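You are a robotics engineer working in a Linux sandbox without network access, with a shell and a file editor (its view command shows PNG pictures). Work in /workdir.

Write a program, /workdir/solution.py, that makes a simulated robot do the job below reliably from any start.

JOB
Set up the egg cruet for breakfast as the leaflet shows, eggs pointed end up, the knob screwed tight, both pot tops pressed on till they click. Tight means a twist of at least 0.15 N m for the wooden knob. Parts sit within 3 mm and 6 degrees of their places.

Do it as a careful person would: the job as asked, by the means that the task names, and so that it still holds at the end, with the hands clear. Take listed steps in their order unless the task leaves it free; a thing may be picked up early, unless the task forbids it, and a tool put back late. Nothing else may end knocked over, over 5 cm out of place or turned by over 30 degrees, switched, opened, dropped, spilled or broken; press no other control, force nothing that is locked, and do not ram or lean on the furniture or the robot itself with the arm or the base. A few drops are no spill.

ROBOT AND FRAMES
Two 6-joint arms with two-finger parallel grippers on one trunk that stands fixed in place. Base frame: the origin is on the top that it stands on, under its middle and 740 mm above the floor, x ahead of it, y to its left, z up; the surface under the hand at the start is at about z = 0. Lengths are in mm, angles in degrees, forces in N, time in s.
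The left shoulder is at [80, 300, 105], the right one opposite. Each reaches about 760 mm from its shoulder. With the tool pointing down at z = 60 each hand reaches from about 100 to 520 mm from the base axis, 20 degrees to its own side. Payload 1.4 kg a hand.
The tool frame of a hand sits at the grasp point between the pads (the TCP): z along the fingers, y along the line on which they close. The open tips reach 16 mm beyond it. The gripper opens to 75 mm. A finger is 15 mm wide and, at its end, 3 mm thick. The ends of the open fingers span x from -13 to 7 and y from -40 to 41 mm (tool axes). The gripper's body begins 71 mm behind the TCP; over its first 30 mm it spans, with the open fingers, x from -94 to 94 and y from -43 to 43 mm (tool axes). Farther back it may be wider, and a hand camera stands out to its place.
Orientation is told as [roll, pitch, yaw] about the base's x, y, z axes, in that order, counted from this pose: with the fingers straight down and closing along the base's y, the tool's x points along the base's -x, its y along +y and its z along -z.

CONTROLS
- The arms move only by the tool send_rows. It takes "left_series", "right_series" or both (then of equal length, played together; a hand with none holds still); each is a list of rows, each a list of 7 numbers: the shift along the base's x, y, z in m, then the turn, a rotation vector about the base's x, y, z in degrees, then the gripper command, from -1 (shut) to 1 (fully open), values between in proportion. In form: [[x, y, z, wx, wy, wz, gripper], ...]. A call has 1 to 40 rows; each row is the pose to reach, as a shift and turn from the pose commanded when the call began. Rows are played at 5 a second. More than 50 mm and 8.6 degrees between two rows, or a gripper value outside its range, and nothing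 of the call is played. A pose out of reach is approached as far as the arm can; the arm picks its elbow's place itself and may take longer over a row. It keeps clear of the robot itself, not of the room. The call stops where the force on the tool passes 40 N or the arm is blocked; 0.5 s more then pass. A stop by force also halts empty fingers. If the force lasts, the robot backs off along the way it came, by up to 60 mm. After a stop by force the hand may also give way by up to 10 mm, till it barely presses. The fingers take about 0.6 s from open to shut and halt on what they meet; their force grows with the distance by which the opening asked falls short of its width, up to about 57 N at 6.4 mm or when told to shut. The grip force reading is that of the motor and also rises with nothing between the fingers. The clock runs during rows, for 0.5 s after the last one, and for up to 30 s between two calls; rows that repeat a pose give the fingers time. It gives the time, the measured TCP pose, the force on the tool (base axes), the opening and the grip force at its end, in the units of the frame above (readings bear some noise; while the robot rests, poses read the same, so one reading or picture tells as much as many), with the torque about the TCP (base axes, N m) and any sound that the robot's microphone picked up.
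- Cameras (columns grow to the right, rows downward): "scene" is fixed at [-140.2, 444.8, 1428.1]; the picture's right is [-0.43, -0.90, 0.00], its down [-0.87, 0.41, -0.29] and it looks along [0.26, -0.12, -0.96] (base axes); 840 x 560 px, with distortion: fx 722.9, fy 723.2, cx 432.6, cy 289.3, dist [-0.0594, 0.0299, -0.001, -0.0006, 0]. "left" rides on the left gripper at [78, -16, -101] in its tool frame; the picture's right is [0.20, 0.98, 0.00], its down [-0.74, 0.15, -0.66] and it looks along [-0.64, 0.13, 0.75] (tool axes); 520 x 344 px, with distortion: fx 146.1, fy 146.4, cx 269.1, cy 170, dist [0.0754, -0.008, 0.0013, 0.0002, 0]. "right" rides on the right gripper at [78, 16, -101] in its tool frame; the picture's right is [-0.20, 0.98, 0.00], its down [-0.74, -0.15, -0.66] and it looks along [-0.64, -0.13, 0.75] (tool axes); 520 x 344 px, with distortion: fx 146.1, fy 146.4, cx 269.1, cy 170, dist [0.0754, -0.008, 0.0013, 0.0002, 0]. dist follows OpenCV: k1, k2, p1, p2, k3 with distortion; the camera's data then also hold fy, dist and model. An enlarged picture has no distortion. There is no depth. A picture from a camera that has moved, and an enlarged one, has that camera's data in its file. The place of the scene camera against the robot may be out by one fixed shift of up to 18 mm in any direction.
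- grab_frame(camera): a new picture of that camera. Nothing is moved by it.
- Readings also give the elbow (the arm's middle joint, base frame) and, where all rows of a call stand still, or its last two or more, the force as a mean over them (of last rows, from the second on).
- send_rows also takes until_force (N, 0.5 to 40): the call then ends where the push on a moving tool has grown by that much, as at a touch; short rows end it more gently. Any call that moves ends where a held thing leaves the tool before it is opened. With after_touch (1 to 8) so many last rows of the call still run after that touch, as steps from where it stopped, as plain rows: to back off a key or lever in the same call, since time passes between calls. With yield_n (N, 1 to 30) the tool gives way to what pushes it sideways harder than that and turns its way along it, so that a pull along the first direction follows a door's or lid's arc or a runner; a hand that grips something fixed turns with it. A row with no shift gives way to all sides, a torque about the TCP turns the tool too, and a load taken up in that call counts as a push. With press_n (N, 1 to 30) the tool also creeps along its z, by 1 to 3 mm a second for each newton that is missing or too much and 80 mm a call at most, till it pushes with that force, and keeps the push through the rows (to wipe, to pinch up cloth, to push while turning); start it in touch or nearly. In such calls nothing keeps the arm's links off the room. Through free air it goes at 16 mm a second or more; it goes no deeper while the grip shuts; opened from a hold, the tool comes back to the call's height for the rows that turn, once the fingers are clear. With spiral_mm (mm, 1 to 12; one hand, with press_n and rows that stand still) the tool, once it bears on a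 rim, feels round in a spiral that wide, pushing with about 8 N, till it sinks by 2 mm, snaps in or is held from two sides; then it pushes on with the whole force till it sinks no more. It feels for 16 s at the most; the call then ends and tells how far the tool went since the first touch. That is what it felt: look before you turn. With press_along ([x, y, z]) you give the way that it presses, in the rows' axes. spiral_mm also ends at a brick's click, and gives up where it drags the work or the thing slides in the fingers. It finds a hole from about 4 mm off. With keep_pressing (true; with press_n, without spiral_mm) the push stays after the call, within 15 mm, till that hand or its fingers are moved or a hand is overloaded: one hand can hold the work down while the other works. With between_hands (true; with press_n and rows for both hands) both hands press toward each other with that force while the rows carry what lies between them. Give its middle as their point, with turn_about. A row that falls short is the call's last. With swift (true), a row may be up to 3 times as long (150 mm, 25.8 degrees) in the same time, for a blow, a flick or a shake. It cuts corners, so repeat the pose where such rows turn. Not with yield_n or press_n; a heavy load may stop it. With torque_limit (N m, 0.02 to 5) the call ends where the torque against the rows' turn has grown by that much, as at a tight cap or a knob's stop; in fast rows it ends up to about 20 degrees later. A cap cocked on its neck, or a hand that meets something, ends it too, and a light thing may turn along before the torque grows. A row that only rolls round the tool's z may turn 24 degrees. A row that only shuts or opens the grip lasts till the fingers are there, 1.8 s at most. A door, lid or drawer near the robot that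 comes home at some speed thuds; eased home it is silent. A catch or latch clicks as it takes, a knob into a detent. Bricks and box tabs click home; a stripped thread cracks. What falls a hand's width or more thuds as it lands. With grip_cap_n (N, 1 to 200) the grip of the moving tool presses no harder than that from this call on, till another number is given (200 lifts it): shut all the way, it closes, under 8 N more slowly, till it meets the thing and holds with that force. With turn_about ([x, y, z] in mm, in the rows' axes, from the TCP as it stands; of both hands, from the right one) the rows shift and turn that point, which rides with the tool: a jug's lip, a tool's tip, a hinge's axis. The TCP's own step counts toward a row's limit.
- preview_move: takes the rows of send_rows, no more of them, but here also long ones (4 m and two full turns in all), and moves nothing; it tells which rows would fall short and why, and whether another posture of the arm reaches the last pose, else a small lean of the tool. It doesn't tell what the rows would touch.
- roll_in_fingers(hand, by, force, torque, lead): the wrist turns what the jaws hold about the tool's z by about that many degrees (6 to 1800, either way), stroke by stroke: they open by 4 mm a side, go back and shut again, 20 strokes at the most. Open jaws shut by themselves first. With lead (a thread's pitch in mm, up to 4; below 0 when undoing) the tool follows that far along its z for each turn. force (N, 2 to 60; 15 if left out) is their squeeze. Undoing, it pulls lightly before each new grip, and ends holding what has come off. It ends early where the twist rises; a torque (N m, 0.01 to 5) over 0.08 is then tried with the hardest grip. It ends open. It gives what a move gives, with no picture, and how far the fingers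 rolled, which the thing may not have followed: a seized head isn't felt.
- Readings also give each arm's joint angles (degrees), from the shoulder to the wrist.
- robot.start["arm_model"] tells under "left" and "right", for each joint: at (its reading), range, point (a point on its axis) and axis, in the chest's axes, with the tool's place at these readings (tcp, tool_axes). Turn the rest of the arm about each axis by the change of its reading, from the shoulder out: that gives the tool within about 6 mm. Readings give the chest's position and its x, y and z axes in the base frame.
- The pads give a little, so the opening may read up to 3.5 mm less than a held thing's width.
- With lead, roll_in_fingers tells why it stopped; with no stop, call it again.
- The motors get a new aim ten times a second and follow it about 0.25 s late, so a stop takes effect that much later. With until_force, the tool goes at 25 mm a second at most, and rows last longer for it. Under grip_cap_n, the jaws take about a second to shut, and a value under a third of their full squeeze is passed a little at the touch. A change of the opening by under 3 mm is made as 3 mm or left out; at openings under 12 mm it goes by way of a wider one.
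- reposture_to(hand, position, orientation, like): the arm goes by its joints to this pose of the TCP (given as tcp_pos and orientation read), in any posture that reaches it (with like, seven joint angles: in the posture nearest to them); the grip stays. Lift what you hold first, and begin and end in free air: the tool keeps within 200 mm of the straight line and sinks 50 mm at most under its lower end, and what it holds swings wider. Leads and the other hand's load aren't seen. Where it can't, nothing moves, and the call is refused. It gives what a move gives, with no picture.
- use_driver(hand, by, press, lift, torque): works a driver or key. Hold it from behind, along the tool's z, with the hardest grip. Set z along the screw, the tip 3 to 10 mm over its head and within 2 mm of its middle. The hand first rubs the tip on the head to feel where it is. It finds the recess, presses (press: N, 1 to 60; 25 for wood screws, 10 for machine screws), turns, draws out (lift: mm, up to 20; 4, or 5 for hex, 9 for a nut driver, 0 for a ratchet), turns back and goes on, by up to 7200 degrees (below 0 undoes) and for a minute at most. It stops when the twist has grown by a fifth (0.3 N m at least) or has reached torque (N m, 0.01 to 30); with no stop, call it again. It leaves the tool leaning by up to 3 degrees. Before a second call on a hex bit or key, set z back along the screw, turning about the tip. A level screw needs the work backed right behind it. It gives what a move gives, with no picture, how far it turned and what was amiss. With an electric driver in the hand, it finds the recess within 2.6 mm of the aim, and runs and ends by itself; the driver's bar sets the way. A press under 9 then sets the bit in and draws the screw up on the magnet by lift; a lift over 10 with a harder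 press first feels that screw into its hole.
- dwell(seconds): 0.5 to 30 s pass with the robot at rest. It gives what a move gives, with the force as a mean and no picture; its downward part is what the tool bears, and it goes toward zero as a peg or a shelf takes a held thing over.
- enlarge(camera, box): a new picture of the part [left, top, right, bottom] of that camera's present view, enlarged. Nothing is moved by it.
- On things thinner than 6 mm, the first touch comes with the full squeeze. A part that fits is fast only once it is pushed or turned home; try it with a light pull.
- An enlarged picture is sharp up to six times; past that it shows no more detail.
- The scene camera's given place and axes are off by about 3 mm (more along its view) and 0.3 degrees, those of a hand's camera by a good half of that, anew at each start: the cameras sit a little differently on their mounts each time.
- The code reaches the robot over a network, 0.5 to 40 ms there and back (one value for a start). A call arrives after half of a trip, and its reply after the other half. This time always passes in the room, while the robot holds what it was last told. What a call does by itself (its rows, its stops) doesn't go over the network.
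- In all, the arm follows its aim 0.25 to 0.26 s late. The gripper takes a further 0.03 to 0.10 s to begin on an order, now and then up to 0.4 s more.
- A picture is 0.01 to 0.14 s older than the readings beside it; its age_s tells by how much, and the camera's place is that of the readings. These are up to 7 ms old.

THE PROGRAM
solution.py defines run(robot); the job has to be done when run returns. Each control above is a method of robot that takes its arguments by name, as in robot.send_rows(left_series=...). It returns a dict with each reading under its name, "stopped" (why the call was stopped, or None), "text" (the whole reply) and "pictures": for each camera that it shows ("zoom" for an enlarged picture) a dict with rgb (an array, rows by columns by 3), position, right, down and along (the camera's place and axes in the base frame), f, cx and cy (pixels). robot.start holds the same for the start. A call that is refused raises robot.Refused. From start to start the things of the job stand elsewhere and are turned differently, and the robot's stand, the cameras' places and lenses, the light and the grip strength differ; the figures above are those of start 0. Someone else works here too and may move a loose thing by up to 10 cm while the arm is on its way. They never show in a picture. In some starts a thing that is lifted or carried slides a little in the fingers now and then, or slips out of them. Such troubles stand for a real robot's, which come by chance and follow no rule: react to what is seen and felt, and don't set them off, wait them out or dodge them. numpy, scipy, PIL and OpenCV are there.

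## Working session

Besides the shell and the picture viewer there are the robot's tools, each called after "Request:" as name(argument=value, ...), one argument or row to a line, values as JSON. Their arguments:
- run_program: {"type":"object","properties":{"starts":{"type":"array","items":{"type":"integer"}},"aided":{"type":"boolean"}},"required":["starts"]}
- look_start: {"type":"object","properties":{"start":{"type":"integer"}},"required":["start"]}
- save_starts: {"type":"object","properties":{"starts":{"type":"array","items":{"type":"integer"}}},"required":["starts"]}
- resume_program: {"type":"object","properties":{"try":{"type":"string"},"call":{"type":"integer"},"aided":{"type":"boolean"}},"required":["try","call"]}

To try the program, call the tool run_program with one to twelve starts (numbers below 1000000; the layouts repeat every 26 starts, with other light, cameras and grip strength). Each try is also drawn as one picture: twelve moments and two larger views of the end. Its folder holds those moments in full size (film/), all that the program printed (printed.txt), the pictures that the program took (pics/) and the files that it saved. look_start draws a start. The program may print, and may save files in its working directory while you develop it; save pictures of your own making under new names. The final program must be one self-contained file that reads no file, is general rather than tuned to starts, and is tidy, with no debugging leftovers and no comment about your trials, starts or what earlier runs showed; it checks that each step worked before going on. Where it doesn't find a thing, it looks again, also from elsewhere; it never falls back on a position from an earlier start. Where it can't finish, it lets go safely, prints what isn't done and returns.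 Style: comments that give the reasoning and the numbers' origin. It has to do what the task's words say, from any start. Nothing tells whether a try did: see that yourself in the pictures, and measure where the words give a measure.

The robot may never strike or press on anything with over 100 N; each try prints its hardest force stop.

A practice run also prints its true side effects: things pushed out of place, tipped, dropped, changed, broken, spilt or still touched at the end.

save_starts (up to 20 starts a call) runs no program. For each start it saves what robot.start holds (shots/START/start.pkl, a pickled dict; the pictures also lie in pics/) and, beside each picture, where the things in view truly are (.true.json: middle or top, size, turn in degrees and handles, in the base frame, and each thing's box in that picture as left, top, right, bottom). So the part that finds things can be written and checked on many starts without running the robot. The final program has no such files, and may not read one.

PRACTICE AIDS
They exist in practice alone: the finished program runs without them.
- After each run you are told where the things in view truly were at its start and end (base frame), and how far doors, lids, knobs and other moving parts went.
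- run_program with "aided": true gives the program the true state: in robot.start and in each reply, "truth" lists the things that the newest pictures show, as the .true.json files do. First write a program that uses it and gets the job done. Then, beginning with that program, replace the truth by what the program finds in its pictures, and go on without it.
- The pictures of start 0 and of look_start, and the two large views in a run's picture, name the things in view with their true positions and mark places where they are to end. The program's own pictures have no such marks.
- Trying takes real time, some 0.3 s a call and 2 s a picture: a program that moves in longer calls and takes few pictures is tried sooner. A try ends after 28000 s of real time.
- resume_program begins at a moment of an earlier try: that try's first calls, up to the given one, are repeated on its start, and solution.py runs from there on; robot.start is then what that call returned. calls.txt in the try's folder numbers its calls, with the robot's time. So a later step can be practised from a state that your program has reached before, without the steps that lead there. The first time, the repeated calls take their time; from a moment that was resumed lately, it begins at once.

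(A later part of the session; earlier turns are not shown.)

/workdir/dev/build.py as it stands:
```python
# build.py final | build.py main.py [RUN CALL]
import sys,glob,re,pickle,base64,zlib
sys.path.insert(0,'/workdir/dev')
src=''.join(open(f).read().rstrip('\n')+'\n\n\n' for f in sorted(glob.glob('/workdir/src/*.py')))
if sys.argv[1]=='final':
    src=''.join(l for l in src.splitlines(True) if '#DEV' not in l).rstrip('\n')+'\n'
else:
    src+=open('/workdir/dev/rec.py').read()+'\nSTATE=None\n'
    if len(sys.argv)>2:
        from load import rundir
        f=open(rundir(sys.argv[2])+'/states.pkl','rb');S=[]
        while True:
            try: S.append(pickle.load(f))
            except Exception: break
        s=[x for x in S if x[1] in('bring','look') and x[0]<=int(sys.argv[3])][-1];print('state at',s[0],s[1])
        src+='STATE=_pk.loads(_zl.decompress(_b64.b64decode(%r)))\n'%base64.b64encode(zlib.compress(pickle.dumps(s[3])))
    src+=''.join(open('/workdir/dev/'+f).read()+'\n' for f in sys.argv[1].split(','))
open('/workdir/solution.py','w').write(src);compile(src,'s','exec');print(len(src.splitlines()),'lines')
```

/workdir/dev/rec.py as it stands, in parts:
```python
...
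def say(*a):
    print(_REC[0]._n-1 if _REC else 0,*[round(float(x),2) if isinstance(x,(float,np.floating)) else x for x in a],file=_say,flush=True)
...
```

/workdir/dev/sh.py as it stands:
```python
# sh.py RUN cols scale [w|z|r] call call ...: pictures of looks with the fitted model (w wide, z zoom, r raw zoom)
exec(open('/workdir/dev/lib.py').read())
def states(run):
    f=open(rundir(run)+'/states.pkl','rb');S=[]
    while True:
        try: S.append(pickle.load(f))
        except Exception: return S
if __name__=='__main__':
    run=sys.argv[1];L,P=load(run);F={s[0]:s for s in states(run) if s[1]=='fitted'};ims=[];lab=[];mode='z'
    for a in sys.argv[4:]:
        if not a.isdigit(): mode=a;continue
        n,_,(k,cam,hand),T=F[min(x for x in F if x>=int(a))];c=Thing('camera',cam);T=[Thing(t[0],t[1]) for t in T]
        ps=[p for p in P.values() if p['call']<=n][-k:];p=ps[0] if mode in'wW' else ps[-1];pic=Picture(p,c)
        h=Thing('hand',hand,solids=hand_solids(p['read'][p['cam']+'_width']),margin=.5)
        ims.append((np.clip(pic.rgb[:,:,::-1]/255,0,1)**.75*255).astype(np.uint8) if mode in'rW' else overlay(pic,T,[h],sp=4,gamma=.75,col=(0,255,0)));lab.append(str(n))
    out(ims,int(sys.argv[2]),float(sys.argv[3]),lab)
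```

```bash
cd /workdir && export OMP_NUM_THREADS=1 && grep -n "enough = 5.0\|failed thrice\|> 0.3, np.inf\|dropped onto its pot" src/*.py | cut -c1-150 && python dev/build.py final && grep -c "say(\|#DEV\|robot.state" solution.py; python -c "
import importlib.util,ast,builtins
src=open('solution.py').read();t=ast.parse(src)
names={n.id for n in ast.walk(t) if isinstance(n,ast.Name) and isinstance(n.ctx,ast.Load)}
defs={n.id for n in ast.walk(t) if isinstance(n,ast.Name) and not isinstance(n.ctx,ast.Load)}|{n.name for n in ast.walk(t) if isinstance(n,(ast.FunctionDef,ast.ClassDef))}|{n.arg for n in ast.walk(t) if isinstance(n,ast.arg)}|{(a.asname or a.name).split('.')[0] for n in ast.walk(t) if isinstance(n,(ast.Import,ast.ImportFrom)) for a in n.names}|{n.name for n in ast.walk(t) if isinstance(n,ast.ExceptHandler) and n.name}
print('undefined',names-defs-set(dir(builtins)))
attrs={n.attr for n in ast.walk(t) if isinstance(n,ast.Attribute)}
print('unused',defs-names-attrs)
"
```

```text
src/f_bench.py:319:            # It has dropped onto its pot, and is not in its seat till it has been pressed on.
src/g_plan.py:107:    cost += np.where(np.abs(tools[..., 2, 1]) > 0.3, np.inf, 100 * tools[..., 2, 1] ** 2)
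src/i_job.py:130:        enough = 5.0 if kind == "egg" else 2.0 if seat.depth else 7.0
src/i_job.py:386:                # A part that has slid in the fingers, or has failed thrice at one place, needs a new grip.
2153 lines
0
undefined set()
unused {'run', '_', '__eq__', '__init__'}
```

Request:
run_program(
  starts=[262,263,264,265,266,267,268,269,270,271],
  aided=false,
)

```text
start 262: the program ran to its end; ended at 1263 s after 1011 calls; force stops 0; side effects: none; picture: runs/044_start262/film.png
truly, at the start (base frame, mm): cruet base middle [299.0, 152.0, 63.0], turned -174.0 degrees; column middle [426.0, 316.0, 45.0], turned -90.0 degrees; teal egg cup middle [66.0, 457.0, 23.0], turned 67.0 degrees; boiled egg middle [329.0, 485.0, 32.0], turned -90.0 degrees; teal egg cup middle [218.0, 386.0, 27.0], turned 39.0 degrees; boiled egg middle [330.0, 400.0, 32.0], turned -90.0 degrees; teal egg cup middle [236.0, 314.0, 27.0], turned -90.0 degrees; boiled egg middle [424.0, 486.0, 32.0], turned -90.0 degrees; teal egg cup middle [331.0, 315.0, 27.0], turned -90.0 degrees; boiled egg middle [425.0, 401.0, 32.0], turned -90.0 degrees; salt pot middle [350.0, -198.0, 31.0], turned -90.0 degrees; pepper pot middle [350.0, -264.0, 31.0], turned -90.0 degrees; spoon gallery middle [335.0, -105.0, 13.0], turned -78.0 degrees; egg spoon middle [440.0, -98.0, 61.0], turned -90.0 degrees; egg spoon middle [440.0, -148.0, 61.0], turned -90.0 degrees; egg spoon middle [440.0, -198.0, 61.0], turned -90.0 degrees
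truly, at the end (base frame, mm): cruet base middle [299.0, 152.0, 63.0], turned -174.0 degrees; column middle [299.0, 152.0, 55.0], turned -158.0 degrees; teal egg cup middle [352.0, 110.0, 37.0], turned 13.0 degrees; boiled egg middle [352.0, 109.0, 67.0], turned -144.0 degrees; teal egg cup middle [246.0, 194.0, 37.0], turned -60.0 degrees; boiled egg middle [342.0, 205.0, 67.0], turned -129.0 degrees; teal egg cup middle [342.0, 205.0, 37.0], turned -38.0 degrees; boiled egg middle [257.0, 99.0, 67.0], turned -173.0 degrees; teal egg cup middle [256.0, 99.0, 37.0], turned -173.0 degrees; boiled egg middle [245.0, 194.0, 67.0], turned -158.0 degrees; salt pot middle [395.0, 163.0, 41.0], turned -55.0 degrees; pepper pot middle [202.0, 141.0, 41.0], turned -24.0 degrees; spoon gallery middle [299.0, 152.0, 104.0], turned 6.0 degrees; egg spoon middle [295.0, 187.0, 83.0], turned -174.0 degrees; egg spoon middle [303.0, 116.0, 83.0], turned 6.0 degrees; egg spoon middle [262.0, 148.0, 83.0], turned -84.0 degrees
Setback: the cup is not where it was
The cruet is set up.

start 263: the program ran to its end; ended at 1419 s after 1101 calls; force stops 0; side effects: none; picture: runs/044_start263/film.png
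truly, at the start (base frame, mm): cruet base middle [340.0, -87.0, 63.0], turned -91.0 degrees; column middle [430.0, 122.0, 45.0], turned -90.0 degrees; teal egg cup middle [226.0, 314.0, 27.0], turned 175.0 degrees; boiled egg middle [335.0, 292.0, 32.0], turned -90.0 degrees; teal egg cup middle [113.0, 147.0, 23.0], turned -65.0 degrees; boiled egg middle [335.0, 207.0, 32.0], turned -90.0 degrees; teal egg cup middle [240.0, 122.0, 27.0], turned -90.0 degrees; boiled egg middle [430.0, 292.0, 32.0], turned -90.0 degrees; teal egg cup middle [335.0, 122.0, 27.0], turned -90.0 degrees; boiled egg middle [430.0, 207.0, 32.0], turned -90.0 degrees; salt pot middle [350.0, -398.0, 31.0], turned -90.0 degrees; pepper pot middle [350.0, -464.0, 31.0], turned -90.0 degrees; spoon gallery middle [335.0, -305.0, 13.0], turned -78.0 degrees; egg spoon middle [440.0, -298.0, 61.0], turned -90.0 degrees; egg spoon middle [440.0, -348.0, 61.0], turned -90.0 degrees; egg spoon middle [440.0, -398.0, 61.0], turned -90.0 degrees
truly, at the end (base frame, mm): cruet base middle [340.0, -87.0, 63.0], turned -91.0 degrees; column middle [340.0, -87.0, 55.0], turned -120.0 degrees; teal egg cup middle [292.0, -39.0, 37.0], turned 160.0 degrees; boiled egg middle [389.0, -41.0, 67.0], turned -136.0 degrees; teal egg cup middle [291.0, -135.0, 37.0], turned -51.0 degrees; boiled egg middle [389.0, -136.0, 67.0], turned -91.0 degrees; teal egg cup middle [388.0, -136.0, 37.0], turned -166.0 degrees; boiled egg middle [291.0, -135.0, 67.0], turned -149.0 degrees; teal egg cup middle [389.0, -40.0, 37.0], turned -120.0 degrees; boiled egg middle [292.0, -39.0, 67.0], turned -106.0 degrees; salt pot middle [341.0, 10.0, 41.0], turned -30.0 degrees; pepper pot middle [339.0, -186.0, 41.0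], turned -30.0 degrees; spoon gallery middle [340.0, -88.0, 104.0], turned -1.0 degrees; egg spoon middle [340.0, -52.0, 83.0], turned 180.0 degrees; egg spoon middle [341.0, -124.0, 83.0], turned -1.0 degrees; egg spoon middle [304.0, -87.0, 83.0], turned -91.0 degrees
Setback: the knob is not where it was
The cruet is set up.

start 264: the program ran to its end; ended at 1372 s after 1103 calls; force stops 0; side effects: none; picture: runs/044_start264/film.png
truly, at the start (base frame, mm): cruet base middle [258.0, -142.0, 63.0], turned 173.0 degrees; column middle [430.0, 22.0, 45.0], turned -90.0 degrees; teal egg cup middle [129.0, 182.0, 23.0], turned 131.0 degrees; boiled egg middle [335.0, 192.0, 32.0], turned -90.0 degrees; teal egg cup middle [123.0, 89.0, 23.0], turned -17.0 degrees; boiled egg middle [335.0, 107.0, 32.0], turned -90.0 degrees; teal egg cup middle [240.0, 22.0, 27.0], turned -90.0 degrees; boiled egg middle [430.0, 192.0, 32.0], turned -90.0 degrees; teal egg cup middle [335.0, 22.0, 27.0], turned -90.0 degrees; boiled egg middle [430.0, 107.0, 32.0], turned -90.0 degrees; salt pot middle [350.0, -498.0, 31.0], turned -90.0 degrees; pepper pot middle [350.0, -564.0, 31.0], turned -90.0 degrees; spoon gallery middle [335.0, -405.0, 13.0], turned -78.0 degrees; egg spoon middle [440.0, -398.0, 61.0], turned -90.0 degrees; egg spoon middle [440.0, -448.0, 61.0], turned -90.0 degrees; egg spoon middle [440.0, -498.0, 61.0], turned -90.0 degrees
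truly, at the end (base frame, mm): cruet base middle [258.0, -142.0, 63.0], turned 173.0 degrees; column middle [259.0, -142.0, 55.0], turned -51.0 degrees; teal egg cup middle [216.0, -89.0, 37.0], turned -162.0 degrees; boiled egg middle [311.0, -102.0, 67.0], turned -126.0 degrees; teal egg cup middle [311.0, -101.0, 37.0], turned 66.0 degrees; boiled egg middle [205.0, -184.0, 67.0], turned -173.0 degrees; teal egg cup middle [300.0, -196.0, 37.0], turned -157.0 degrees; boiled egg middle [216.0, -91.0, 67.0], turned 172.0 degrees; teal egg cup middle [204.0, -184.0, 37.0], turned -97.0 degrees; boiled egg middle [301.0, -196.0, 67.0], turned -112.0 degrees; salt pot middle [356.0, -154.0, 41.0], turned -22.0 degrees; pepper pot middle [161.0, -130.0, 41.0], turned -23.0 degrees; spoon gallery middle [258.0, -143.0, 104.0], turned -97.0 degrees; egg spoon middle [262.0, -107.0, 83.0], turned 173.0 degrees; egg spoon middle [254.0, -179.0, 83.0], turned -7.0 degrees; egg spoon middle [223.0, -138.0, 83.0], turned -98.0 degrees
The cruet is set up.

start 265: the program ran to its end; ended at 1364 s after 1065 calls; force stops 0; side effects: none; picture: runs/044_start265/film.png
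truly, at the start (base frame, mm): cruet base middle [363.0, 68.0, 63.0], turned 80.0 degrees; column middle [430.0, 272.0, 45.0], turned -90.0 degrees; teal egg cup middle [62.0, 501.0, 23.0], turned 51.0 degrees; boiled egg middle [335.0, 442.0, 32.0], turned -90.0 degrees; teal egg cup middle [275.0, 362.0, 27.0], turned 88.0 degrees; boiled egg middle [335.0, 357.0, 32.0], turned -90.0 degrees; teal egg cup middle [240.0, 272.0, 27.0], turned -90.0 degrees; boiled egg middle [430.0, 442.0, 32.0], turned -90.0 degrees; teal egg cup middle [335.0, 272.0, 27.0], turned -90.0 degrees; boiled egg middle [430.0, 357.0, 32.0], turned -90.0 degrees; salt pot middle [355.0, -249.0, 31.0], turned -90.0 degrees; pepper pot middle [355.0, -315.0, 31.0], turned -90.0 degrees; spoon gallery middle [340.0, -156.0, 13.0], turned -78.0 degrees; egg spoon middle [445.0, -149.0, 61.0], turned -90.0 degrees; egg spoon middle [445.0, -199.0, 61.0], turned -90.0 degrees; egg spoon middle [445.0, -249.0, 61.0], turned -90.0 degrees
truly, at the end (base frame, mm): cruet base middle [362.0, 68.0, 63.0], turned 80.0 degrees; column middle [363.0, 68.0, 55.0], turned -175.0 degrees; teal egg cup middle [323.0, 123.0, 37.0], turned -110.0 degrees; boiled egg middle [401.0, 11.0, 67.0], turned -160.0 degrees; teal egg cup middle [418.0, 107.0, 37.0], turned 44.0 degrees; boiled egg middle [324.0, 123.0, 67.0], turned -100.0 degrees; teal egg cup middle [402.0, 12.0, 37.0], turned -157.0 degrees; boiled egg middle [307.0, 28.0, 67.0], turned -159.0 degrees; teal egg cup middle [307.0, 29.0, 37.0], turned -71.0 degrees; boiled egg middle [418.0, 107.0, 67.0], turned -145.0 degrees; salt pot middle [346.0, -28.0, 41.0], turned -55.0 degrees; pepper pot middle [379.0, 165.0, 41.0], turned -71.0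 degrees; spoon gallery middle [363.0, 68.0, 104.0], turned -10.0 degrees; egg spoon middle [357.0, 32.0, 83.0], turned -9.0 degrees; egg spoon middle [328.0, 75.0, 83.0], turned -100.0 degrees; egg spoon middle [369.0, 103.0, 83.0], turned 171.0 degrees
The cruet is set up.

start 266: the program ran to its end; ended at 1384 s after 1082 calls; force stops 0; side effects: none; picture: runs/044_start266/film.png
truly, at the start (base frame, mm): cruet base middle [266.0, 90.0, 63.0], turned 6.0 degrees; column middle [406.0, 271.0, 45.0], turned -90.0 degrees; teal egg cup middle [217.0, 442.0, 27.0], turned -90.0 degrees; boiled egg middle [312.0, 441.0, 32.0], turned -90.0 degrees; boiled egg middle [312.0, 356.0, 32.0], turned -90.0 degrees; teal egg cup middle [216.0, 272.0, 27.0], turned -90.0 degrees; boiled egg middle [407.0, 441.0, 32.0], turned -90.0 degrees; teal egg cup middle [311.0, 271.0, 27.0], turned -90.0 degrees; boiled egg middle [407.0, 356.0, 32.0], turned -90.0 degrees; salt pot middle [350.0, -248.0, 31.0], turned -90.0 degrees; pepper pot middle [350.0, -314.0, 31.0], turned -90.0 degrees; spoon gallery middle [335.0, -155.0, 13.0], turned -78.0 degrees; egg spoon middle [440.0, -148.0, 61.0], turned -90.0 degrees; egg spoon middle [440.0, -198.0, 61.0], turned -90.0 degrees; egg spoon middle [440.0, -248.0, 61.0], turned -90.0 degrees; egg spoon middle [440.0, -298.0, 61.0], turned -90.0 degrees
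truly, at the end (base frame, mm): cruet base middle [266.0, 89.0, 63.0], turned 6.0 degrees; column middle [266.0, 90.0, 55.0], turned -159.0 degrees; teal egg cup middle [223.0, 36.0, 37.0], turned 171.0 degrees; boiled egg middle [317.0, 46.0, 67.0], turned -145.0 degrees; teal egg cup middle [214.0, 132.0, 37.0], turned 93.0 degrees; boiled egg middle [223.0, 36.0, 67.0], turned -159.0 degrees; teal egg cup middle [319.0, 46.0, 37.0], turned -55.0 degrees; boiled egg middle [213.0, 131.0, 67.0], turned 84.0 degrees; teal egg cup middle [309.0, 142.0, 37.0], turned -83.0 degrees; boiled egg middle [309.0, 140.0, 67.0], turned -143.0 degrees; salt pot middle [169.0, 79.0, 41.0], turned -24.0 degrees; pepper pot middle [363.0, 99.0, 41.0], turned -40.0 degrees; spoon gallery middle [266.0, 89.0, 104.0], turned 6.0 degrees; egg spoon middle [263.0, 125.0, 83.0], turned -175.0 degrees; egg spoon middle [270.0, 54.0, 83.0], turned 5.0 degrees; egg spoon middle [231.0, 86.0, 83.0], turned -84.0 degrees
Setback: the egg has slipped out
The cruet is set up.

start 267: the program ran to its end; ended at 1569 s after 1189 calls; force stops 0; side effects: none; picture: runs/044_start267/film.png
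truly, at the start (base frame, mm): cruet base middle [370.0, 119.0, 63.0], turned -105.0 degrees; column middle [430.0, 322.0, 45.0], turned -90.0 degrees; teal egg cup middle [128.0, 453.0, 23.0], turned 111.0 degrees; boiled egg middle [335.0, 492.0, 32.0], turned -90.0 degrees; teal egg cup middle [267.0, 398.0, 27.0], turned -177.0 degrees; boiled egg middle [335.0, 407.0, 32.0], turned -90.0 degrees; teal egg cup middle [240.0, 322.0, 27.0], turned -90.0 degrees; boiled egg middle [430.0, 492.0, 32.0], turned -90.0 degrees; teal egg cup middle [335.0, 322.0, 27.0], turned -90.0 degrees; boiled egg middle [430.0, 407.0, 32.0], turned -90.0 degrees; salt pot middle [350.0, -198.0, 31.0], turned -90.0 degrees; pepper pot middle [350.0, -264.0, 31.0], turned -90.0 degrees; spoon gallery middle [335.0, -105.0, 13.0], turned -78.0 degrees; egg spoon middle [440.0, -98.0, 61.0], turned -90.0 degrees; egg spoon middle [440.0, -148.0, 61.0], turned -90.0 degrees; egg spoon middle [440.0, -198.0, 61.0], turned -90.0 degrees
truly, at the end (base frame, mm): cruet base middle [370.0, 119.0, 63.0], turned -105.0 degrees; column middle [370.0, 119.0, 55.0], turned -120.0 degrees; teal egg cup middle [404.0, 60.0, 37.0], turned 52.0 degrees; boiled egg middle [404.0, 60.0, 67.0], turned -165.0 degrees; teal egg cup middle [336.0, 177.0, 37.0], turned 123.0 degrees; boiled egg middle [429.0, 153.0, 67.0], turned -179.0 degrees; teal egg cup middle [429.0, 153.0, 37.0], turned -74.0 degrees; boiled egg middle [312.0, 84.0, 67.0], turned -164.0 degrees; teal egg cup middle [312.0, 84.0, 37.0], turned -89.0 degrees; boiled egg middle [336.0, 177.0, 67.0], turned -134.0 degrees; salt pot middle [394.0, 214.0, 41.0], turned -75.0 degrees; pepper pot middle [346.0, 24.0, 41.0], turned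 -45.0 degrees; spoon gallery middle [370.0, 119.0, 104.0], turned -105.0 degrees; egg spoon middle [380.0, 153.0, 83.0], turned 165.0 degrees; egg spoon middle [336.0, 128.0, 83.0], turned -105.0 degrees; egg spoon middle [362.0, 83.0, 83.0], turned -14.0 degrees
Setback: the right hand does not come to its mark
Setback: the spoon is not where it was
The cruet is set up.

start 268: the program ran to its end; ended at 1488 s after 1187 calls; force stops 0; side effects: none; picture: runs/044_start268/film.png
truly, at the start (base frame, mm): cruet base middle [343.0, 218.0, 63.0], turned -88.0 degrees; column middle [430.0, 422.0, 45.0], turned -90.0 degrees; teal egg cup middle [21.0, 531.0, 23.0], turned -19.0 degrees; boiled egg middle [335.0, 592.0, 32.0], turned -90.0 degrees; teal egg cup middle [103.0, 457.0, 23.0], turned -173.0 degrees; boiled egg middle [335.0, 507.0, 32.0], turned -90.0 degrees; teal egg cup middle [240.0, 422.0, 27.0], turned -90.0 degrees; boiled egg middle [430.0, 592.0, 32.0], turned -90.0 degrees; teal egg cup middle [335.0, 422.0, 27.0], turned -90.0 degrees; boiled egg middle [430.0, 507.0, 32.0], turned -90.0 degrees; salt pot middle [350.0, -98.0, 31.0], turned -90.0 degrees; pepper pot middle [350.0, -164.0, 31.0], turned -90.0 degrees; spoon gallery middle [335.0, -5.0, 13.0], turned -78.0 degrees; egg spoon middle [440.0, 2.0, 61.0], turned -90.0 degrees; egg spoon middle [440.0, -48.0, 61.0], turned -90.0 degrees; egg spoon middle [440.0, -98.0, 61.0], turned -90.0 degrees
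truly, at the end (base frame, mm): cruet base middle [343.0, 218.0, 63.0], turned -88.0 degrees; column middle [344.0, 217.0, 55.0], turned -134.0 degrees; teal egg cup middle [294.0, 264.0, 37.0], turned -137.0 degrees; boiled egg middle [394.0, 171.0, 67.0], turned -148.0 degrees; teal egg cup middle [390.0, 267.0, 37.0], turned 174.0 degrees; boiled egg middle [293.0, 264.0, 67.0], turned -130.0 degrees; teal egg cup middle [393.0, 172.0, 37.0], turned 159.0 degrees; boiled egg middle [297.0, 168.0, 67.0], turned -148.0 degrees; teal egg cup middle [298.0, 168.0, 37.0], turned -88.0 degrees; boiled egg middle [391.0, 267.0, 67.0], turned -147.0 degrees; salt pot middle [340.0, 316.0, 41.0], turned 18.0 degrees; pepper pot middle [347.0, 120.0, 41.0], turned -58.0 degrees; spoon gallery middle [343.0, 218.0, 104.0], turned 2.0 degrees; egg spoon middle [343.0, 254.0, 83.0], turned -178.0 degrees; egg spoon middle [308.0, 216.0, 83.0], turned -89.0 degrees; egg spoon middle [345.0, 182.0, 83.0], turned 2.0 degrees
Setback: the cup is not where it was
Setback: the cup has slipped out
Setback: the block is not where it was
The cruet is set up.

start 269: the program ran to its end; ended at 1389 s after 1093 calls; force stops 0; side effects: none; picture: runs/044_start269/film.png
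truly, at the start (base frame, mm): cruet base middle [338.0, 208.0, 63.0], turned -86.0 degrees; column middle [440.0, 424.0, 45.0], turned -88.0 degrees; teal egg cup middle [65.0, 528.0, 23.0], turned -96.0 degrees; boiled egg middle [338.0, 590.0, 32.0], turned -88.0 degrees; teal egg cup middle [154.0, 446.0, 23.0], turned -18.0 degrees; boiled egg middle [341.0, 505.0, 32.0], turned -88.0 degrees; teal egg cup middle [250.0, 416.0, 27.0], turned -88.0 degrees; boiled egg middle [433.0, 594.0, 32.0], turned -88.0 degrees; teal egg cup middle [345.0, 420.0, 27.0], turned -88.0 degrees; boiled egg middle [436.0, 509.0, 32.0], turned -88.0 degrees; salt pot middle [350.0, -98.0, 31.0], turned -90.0 degrees; pepper pot middle [350.0, -164.0, 31.0], turned -90.0 degrees; spoon gallery middle [335.0, -5.0, 13.0], turned -78.0 degrees; egg spoon middle [440.0, 2.0, 61.0], turned -90.0 degrees; egg spoon middle [440.0, -48.0, 61.0], turned -90.0 degrees; egg spoon middle [440.0, -98.0, 61.0], turned -90.0 degrees
truly, at the end (base frame, mm): cruet base middle [338.0, 208.0, 63.0], turned -86.0 degrees; column middle [338.0, 207.0, 55.0], turned -131.0 degrees; teal egg cup middle [286.0, 252.0, 37.0], turned 163.0 degrees; boiled egg middle [287.0, 252.0, 67.0], turned -159.0 degrees; teal egg cup middle [390.0, 164.0, 37.0], turned -148.0 degrees; boiled egg middle [294.0, 156.0, 67.0], turned -158.0 degrees; teal egg cup middle [382.0, 259.0, 37.0], turned -129.0 degrees; boiled egg middle [390.0, 163.0, 67.0], turned 156.0 degrees; teal egg cup middle [294.0, 156.0, 37.0], turned 157.0 degrees; boiled egg middle [383.0, 259.0, 67.0], turned -143.0 degrees; salt pot middle [331.0, 305.0, 41.0], turned -42.0 degrees; pepper pot middle [346.0, 110.0, 41.0], turned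 -71.0 degrees; spoon gallery middle [338.0, 208.0, 104.0], turned 4.0 degrees; egg spoon middle [336.0, 243.0, 83.0], turned -176.0 degrees; egg spoon middle [303.0, 204.0, 83.0], turned -87.0 degrees; egg spoon middle [342.0, 172.0, 83.0], turned 4.0 degrees
The cruet is set up.

start 270: the program ran to its end; ended at 1404 s after 1064 calls; force stops 0; side effects: none; picture: runs/044_start270/film.png
truly, at the start (base frame, mm): cruet base middle [335.0, 119.0, 63.0], turned -97.0 degrees; column middle [430.0, 322.0, 45.0], turned -90.0 degrees; teal egg cup middle [63.0, 538.0, 23.0], turned 171.0 degrees; boiled egg middle [335.0, 492.0, 32.0], turned -90.0 degrees; teal egg cup middle [261.0, 488.0, 27.0], turned -49.0 degrees; boiled egg middle [335.0, 407.0, 32.0], turned -90.0 degrees; teal egg cup middle [240.0, 322.0, 27.0], turned -90.0 degrees; boiled egg middle [430.0, 492.0, 32.0], turned -90.0 degrees; teal egg cup middle [335.0, 322.0, 27.0], turned -90.0 degrees; boiled egg middle [430.0, 407.0, 32.0], turned -90.0 degrees; salt pot middle [350.0, -198.0, 31.0], turned -90.0 degrees; pepper pot middle [350.0, -264.0, 31.0], turned -90.0 degrees; spoon gallery middle [335.0, -105.0, 13.0], turned -78.0 degrees; egg spoon middle [440.0, -98.0, 61.0], turned -90.0 degrees; egg spoon middle [440.0, -148.0, 61.0], turned -90.0 degrees; egg spoon middle [440.0, -198.0, 61.0], turned -90.0 degrees
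truly, at the end (base frame, mm): cruet base middle [335.0, 119.0, 63.0], turned -97.0 degrees; column middle [336.0, 119.0, 55.0], turned -127.0 degrees; teal egg cup middle [389.0, 160.0, 37.0], turned 74.0 degrees; boiled egg middle [294.0, 172.0, 67.0], turned -156.0 degrees; teal egg cup middle [294.0, 173.0, 37.0], turned -132.0 degrees; boiled egg middle [282.0, 77.0, 67.0], turned -158.0 degrees; teal egg cup middle [376.0, 65.0, 37.0], turned -172.0 degrees; boiled egg middle [375.0, 65.0, 67.0], turned -158.0 degrees; teal egg cup middle [281.0, 77.0, 37.0], turned 172.0 degrees; boiled egg middle [389.0, 160.0, 67.0], turned -142.0 degrees; salt pot middle [347.0, 216.0, 41.0], turned -68.0 degrees; pepper pot middle [322.0, 21.0, 41.0], turned -39.0 degrees; spoon gallery middle [335.0, 119.0, 104.0], turned -8.0 degrees; egg spoon middle [340.0, 154.0, 83.0], turned 172.0 degrees; egg spoon middle [331.0, 83.0, 83.0], turned -8.0 degrees; egg spoon middle [300.0, 123.0, 83.0], turned -98.0 degrees
Setback: the gallery is not where it was
The cruet is set up.

start 271: the program ran to its end; ended at 1436 s after 1121 calls; force stops 0; side effects: none; picture: runs/044_start271/film.png
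truly, at the start (base frame, mm): cruet base middle [360.0, 114.0, 63.0], turned -80.0 degrees; column middle [430.0, 322.0, 45.0], turned -90.0 degrees; teal egg cup middle [64.0, 471.0, 23.0], turned -55.0 degrees; boiled egg middle [335.0, 492.0, 32.0], turned -90.0 degrees; teal egg cup middle [270.0, 393.0, 27.0], turned -73.0 degrees; boiled egg middle [335.0, 407.0, 32.0], turned -90.0 degrees; teal egg cup middle [240.0, 322.0, 27.0], turned -90.0 degrees; boiled egg middle [430.0, 492.0, 32.0], turned -90.0 degrees; teal egg cup middle [335.0, 322.0, 27.0], turned -90.0 degrees; boiled egg middle [430.0, 407.0, 32.0], turned -90.0 degrees; salt pot middle [364.0, -198.0, 31.0], turned -89.0 degrees; pepper pot middle [364.0, -264.0, 31.0], turned -89.0 degrees; spoon gallery middle [348.0, -106.0, 13.0], turned -77.0 degrees; egg spoon middle [453.0, -98.0, 61.0], turned -89.0 degrees; egg spoon middle [453.0, -148.0, 61.0], turned -89.0 degrees; egg spoon middle [454.0, -198.0, 61.0], turned -89.0 degrees
truly, at the end (base frame, mm): cruet base middle [360.0, 114.0, 63.0], turned -81.0 degrees; column middle [361.0, 114.0, 55.0], turned -170.0 degrees; teal egg cup middle [305.0, 153.0, 37.0], turned -136.0 degrees; boiled egg middle [304.0, 153.0, 67.0], turned -171.0 degrees; teal egg cup middle [320.0, 58.0, 37.0], turned 175.0 degrees; boiled egg middle [321.0, 58.0, 67.0], turned -170.0 degrees; teal egg cup middle [415.0, 75.0, 37.0], turned -82.0 degrees; boiled egg middle [400.0, 169.0, 67.0], turned -170.0 degrees; teal egg cup middle [399.0, 169.0, 37.0], turned -81.0 degrees; boiled egg middle [415.0, 75.0, 67.0], turned -113.0 degrees; salt pot middle [343.0, 211.0, 41.0], turned -50.0 degrees; pepper pot middle [376.0, 17.0, 41.0], turned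 -50.0 degrees; spoon gallery middle [360.0, 114.0, 104.0], turned 9.0 degrees; egg spoon middle [355.0, 149.0, 83.0], turned -171.0 degrees; egg spoon middle [324.0, 109.0, 83.0], turned -81.0 degrees; egg spoon middle [366.0, 78.0, 83.0], turned 9.0 degrees
The cruet is set up.
```

```bash
cd /workdir && cp solution.py dev/old/solution_run44.py && cp -r src dev/old/src_run44 && ls runs/044_start266 runs/044_start266/film && sed -n 1,5p runs/044_start266/calls.txt | cut -c1-250; grep -n -i "click\|snap\|thud\|crack\|stopp\|left the" runs/044_start266/calls.txt | cut -c1-260 | head -30; python -c "
from PIL import Image
import glob
for f in sorted(glob.glob('runs/044_start266/film/*'))+['runs/044_start266/film.png']:
    if f.endswith('png'): print(f,Image.open(f).size)"
```

```text
runs/044_start266:
calls.txt
film
film.png
pics
printed.txt
solution.py

runs/044_start266/film:
00_0s.png
01_42s.png
02_80s.png
03_139s.png
04_222s.png
05_319s.png
06_499s.png
07_649s.png
08_802s.png
09_995s.png
10_1166s.png
11_1384s.png
1 2.0 s send_rows
2 3.9 s send_rows
3 8.8 s send_rows
4 9.9 s send_rows
5 13.1 s send_rows
runs/044_start266/film/00_0s.png (640, 400)
runs/044_start266/film/01_42s.png (640, 400)
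runs/044_start266/film/02_80s.png (640, 400)
runs/044_start266/film/03_139s.png (640, 400)
runs/044_start266/film/04_222s.png (640, 400)
runs/044_start266/film/05_319s.png (640, 400)
runs/044_start266/film/06_499s.png (640, 400)
runs/044_start266/film/07_649s.png (640, 400)
runs/044_start266/film/08_802s.png (640, 400)
runs/044_start266/film/09_995s.png (640, 400)
runs/044_start266/film/10_1166s.png (640, 400)
runs/044_start266/film/11_1384s.png (640, 400)
runs/044_start266/film.png (1280, 1000)
```

View /workdir/runs/044_start266/film.png

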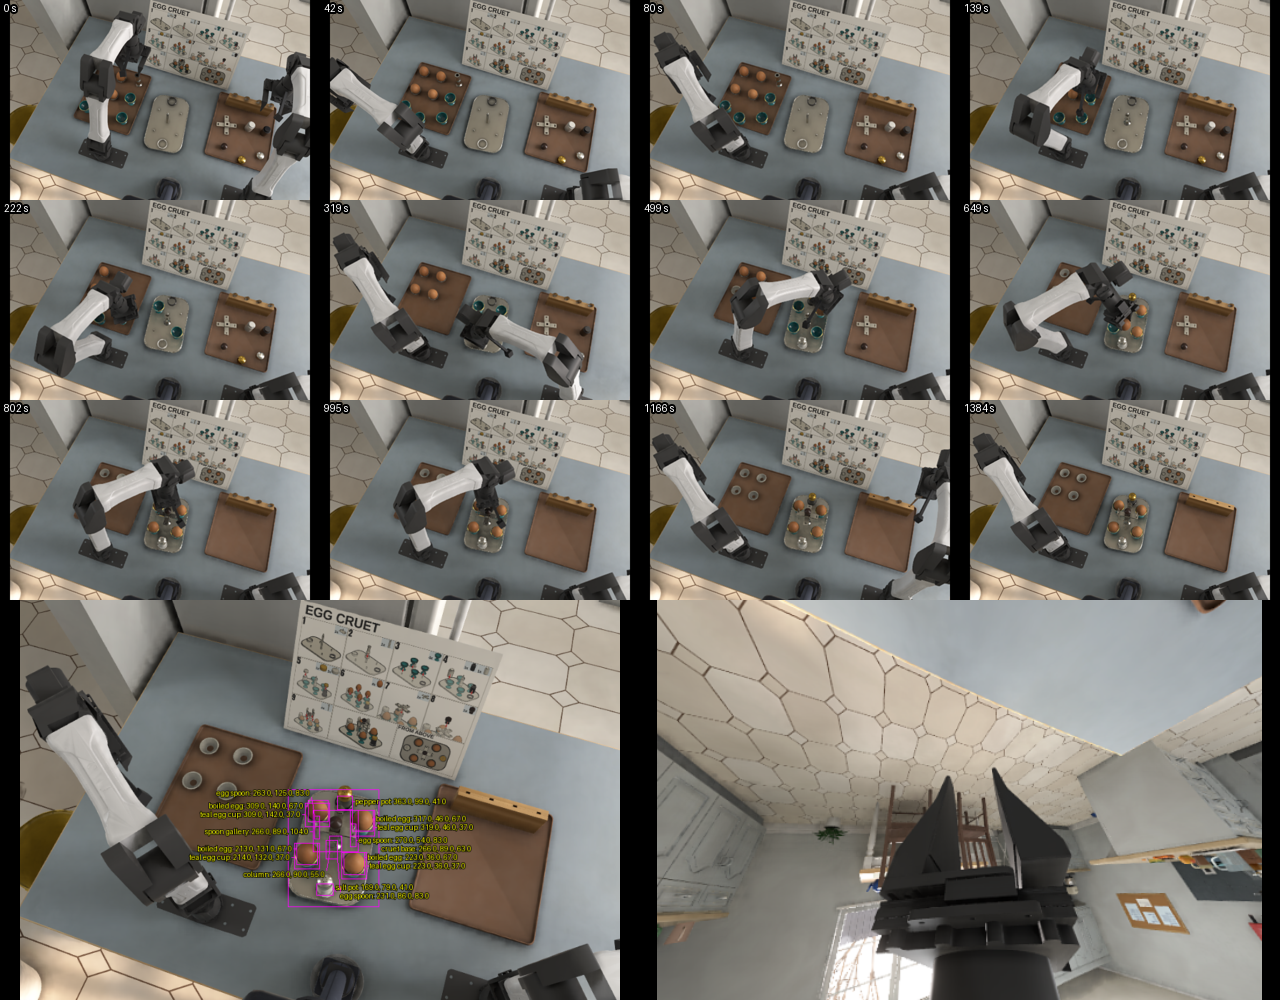

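```bash
cd /workdir && export OMP_NUM_THREADS=1; cat dev/fpic.py; cat dev/replay.py | head -60; ls runs/044_start266/pics | tail -8; ls runs/044_start266/pics | wc -l; cat runs/044_start266/printed.txt | cut -c1-300; f=$(ls runs/044_start266/pics/*.json | tail -1); cat $f | cut -c1-800
```

```text
# fpic.py cols scale RUN call call ...: raw pictures of a final-build run by call number
exec(open('/workdir/dev/load.py').read())
def fpics(run):
    d=rundir(run);calls=[int(l.split()[0]) for l in open(d+'/calls.txt') if l.split()[-1] in('grab_frame','enlarge')]
    fs=sorted([x for x in glob.glob(d+'/pics/*.png') if not os.path.basename(x).startswith('000')],key=lambda x:int(os.path.basename(x).split('_')[0]))
    assert len(fs)==len(calls),(len(fs),len(calls))
    return dict(zip(calls,fs))
if __name__=='__main__':
    cols,sc=int(sys.argv[1]),float(sys.argv[2]);I=[]
    for a in sys.argv[3:]:
        if '_' in a: run=a;P=fpics(a);continue
        n=max(k for k in P if k<=int(a));im=cv2.resize(((cv2.imread(P[n])/255)**.75*255).astype(np.uint8),(int(520*sc),int(344*sc)),interpolation=cv2.INTER_AREA);cv2.putText(im,f'{run} {n}',(4,16),0,.5,(0,255,255));I.append(im)
    while len(I)%cols: I.append(I[0]*0)
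    cv2.imwrite('/workdir/dev/v/a.png',np.vstack([np.hstack(I[k:k+cols]) for k in range(0,len(I),cols)]))
__name__,_n='x',__name__
exec(open('/workdir/dev/sh.py').read());__name__=_n
_src=open('/workdir/dev/rec.py').read().replace("open('say.txt','w')","sys.stdout");exec(_src)
class Fake:
    Refused=RuntimeError
    def __init__(s,L,n): s.L,s.n,s.start=L,n,(L[0][3] if len(L[0][3]['pictures'])==3 else dict(L[4][3],pictures={c:L[k+1][3]['pictures'][c] for k,c in enumerate(('scene','left','right'))}))
    def state(s,*a): pass
    def fitted(s,p,t,sc): s.last=(p,t,sc)
    def nxt(s,**kw):
        s.n+=1;return s.L[s.n][3]
    grab_frame=enlarge=nxt
_C={}
def at(run,n,what='look'):
    if run not in _C: _C[run]=load(run)[0],states(run)
    L,S=_C[run];s=[x for x in S if x[1]==what and x[0]<n][-1];job=Job(Fake(L,s[0]));load_state(job,s[3],True);return job,s[2]
def relook(run,n,pert=None):
    job,(h,details)=at(run,n);arm=job.arms[h=='right']
    if pert is not None: arm.rest=moved(arm.tool,np.array(pert,float))@inv(arm.tool)@arm.rest
    job.look(arm,*details);return job,arm
989_right.json
989_right.png
990_zoom.json
990_zoom.png
992_right.json
992_right.png
993_zoom.json
993_zoom.png
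1054
Setback: the egg has slipped out
The cruet is set up.
{"position": [254.2, -60.0, 257.6], "right": [-0.9923, 0.1141, 0.0496], "down": [0.0841, 0.3223, 0.9429], "along": [0.0916, 0.9397, -0.3294], "f": 452.4, "cx": 257.3, "cy": 319.6, "age_s": 0.022}
```

```bash
cd /workdir && export OMP_NUM_THREADS=1; cat > dev/endv.py <<'EOF'
# endv.py RUN start...: last wide hand picture + last zoom + scene crop of each final run
import sys,glob,os,cv2,numpy as np
run=int(sys.argv[1]);I=[]
for s in sys.argv[2:]:
    d=f'/workdir/runs/{run:03d}_start{s}'
    fs=sorted(glob.glob(d+'/pics/*.png'),key=lambda x:int(os.path.basename(x).split('_')[0]))
    wide=[f for f in fs if 'zoom' not in f and 'scene' not in f][-1]
    g=lambda im:((im/255)**.75*255).astype(np.uint8)
    a=cv2.resize(g(cv2.imread(wide))[10:250,130:410],(560,480),interpolation=cv2.INTER_CUBIC)
    cv2.putText(a,s,(4,18),0,.7,(0,255,255),2);I.append(a)
while len(I)%3: I.append(I[0]*0)
cv2.imwrite('/workdir/dev/v/a.png',np.vstack([np.hstack(I[k:k+3]) for k in range(0,len(I),3)]))
EOF
rm -f dev/v/a.png; python dev/endv.py 44 262 263 264 265 266 267
```

```text
(no output)
```

View /workdir/dev/v/a.png

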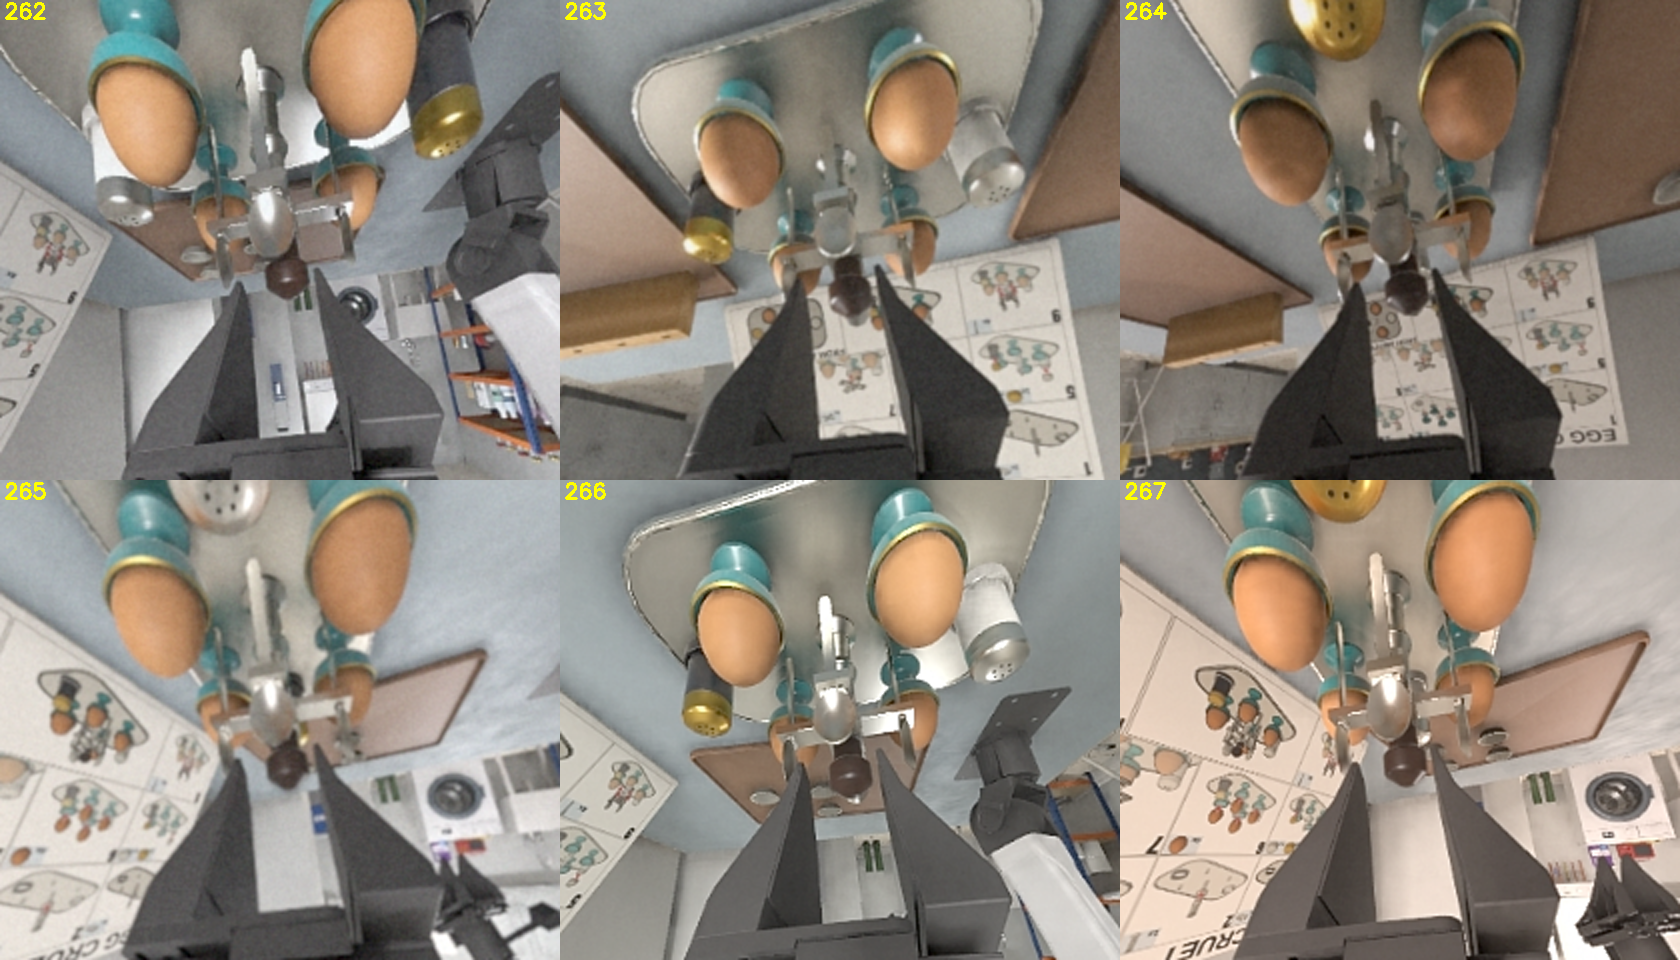

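```bash
cd /workdir && export OMP_NUM_THREADS=1; rm -f dev/v/a.png dev/v/b.png; python dev/endv.py 44 268 269 270 271; python - <<'EOF'
import cv2,glob,numpy as np
I=[]
for s in range(262,272):
    im=cv2.imread(sorted(glob.glob(f'runs/044_start{s}/film/*.png'))[-1])
    f=cv2.imread(f'runs/044_start{s}/film.png')[600:,:640].astype(int)
    m=(f[...,0]>200)&(f[...,2]>200)&(f[...,1]<90);y,x=np.nonzero(m);cx,cy=int(np.median(x)),int(np.median(y))
    c=cv2.getRectSubPix(im,(140,140),(cx,cy));c=cv2.resize(((c/255)**.75*255).astype(np.uint8),(400,400),interpolation=cv2.INTER_CUBIC);cv2.putText(c,str(s),(4,18),0,.7,(0,255,255),2);I.append(c)
I+=[I[0]*0]*2
cv2.imwrite('dev/v/b.png',np.vstack([np.hstack(I[k:k+4]) for k in (0,4,8)]))
EOF
```

```text
(no output)
```

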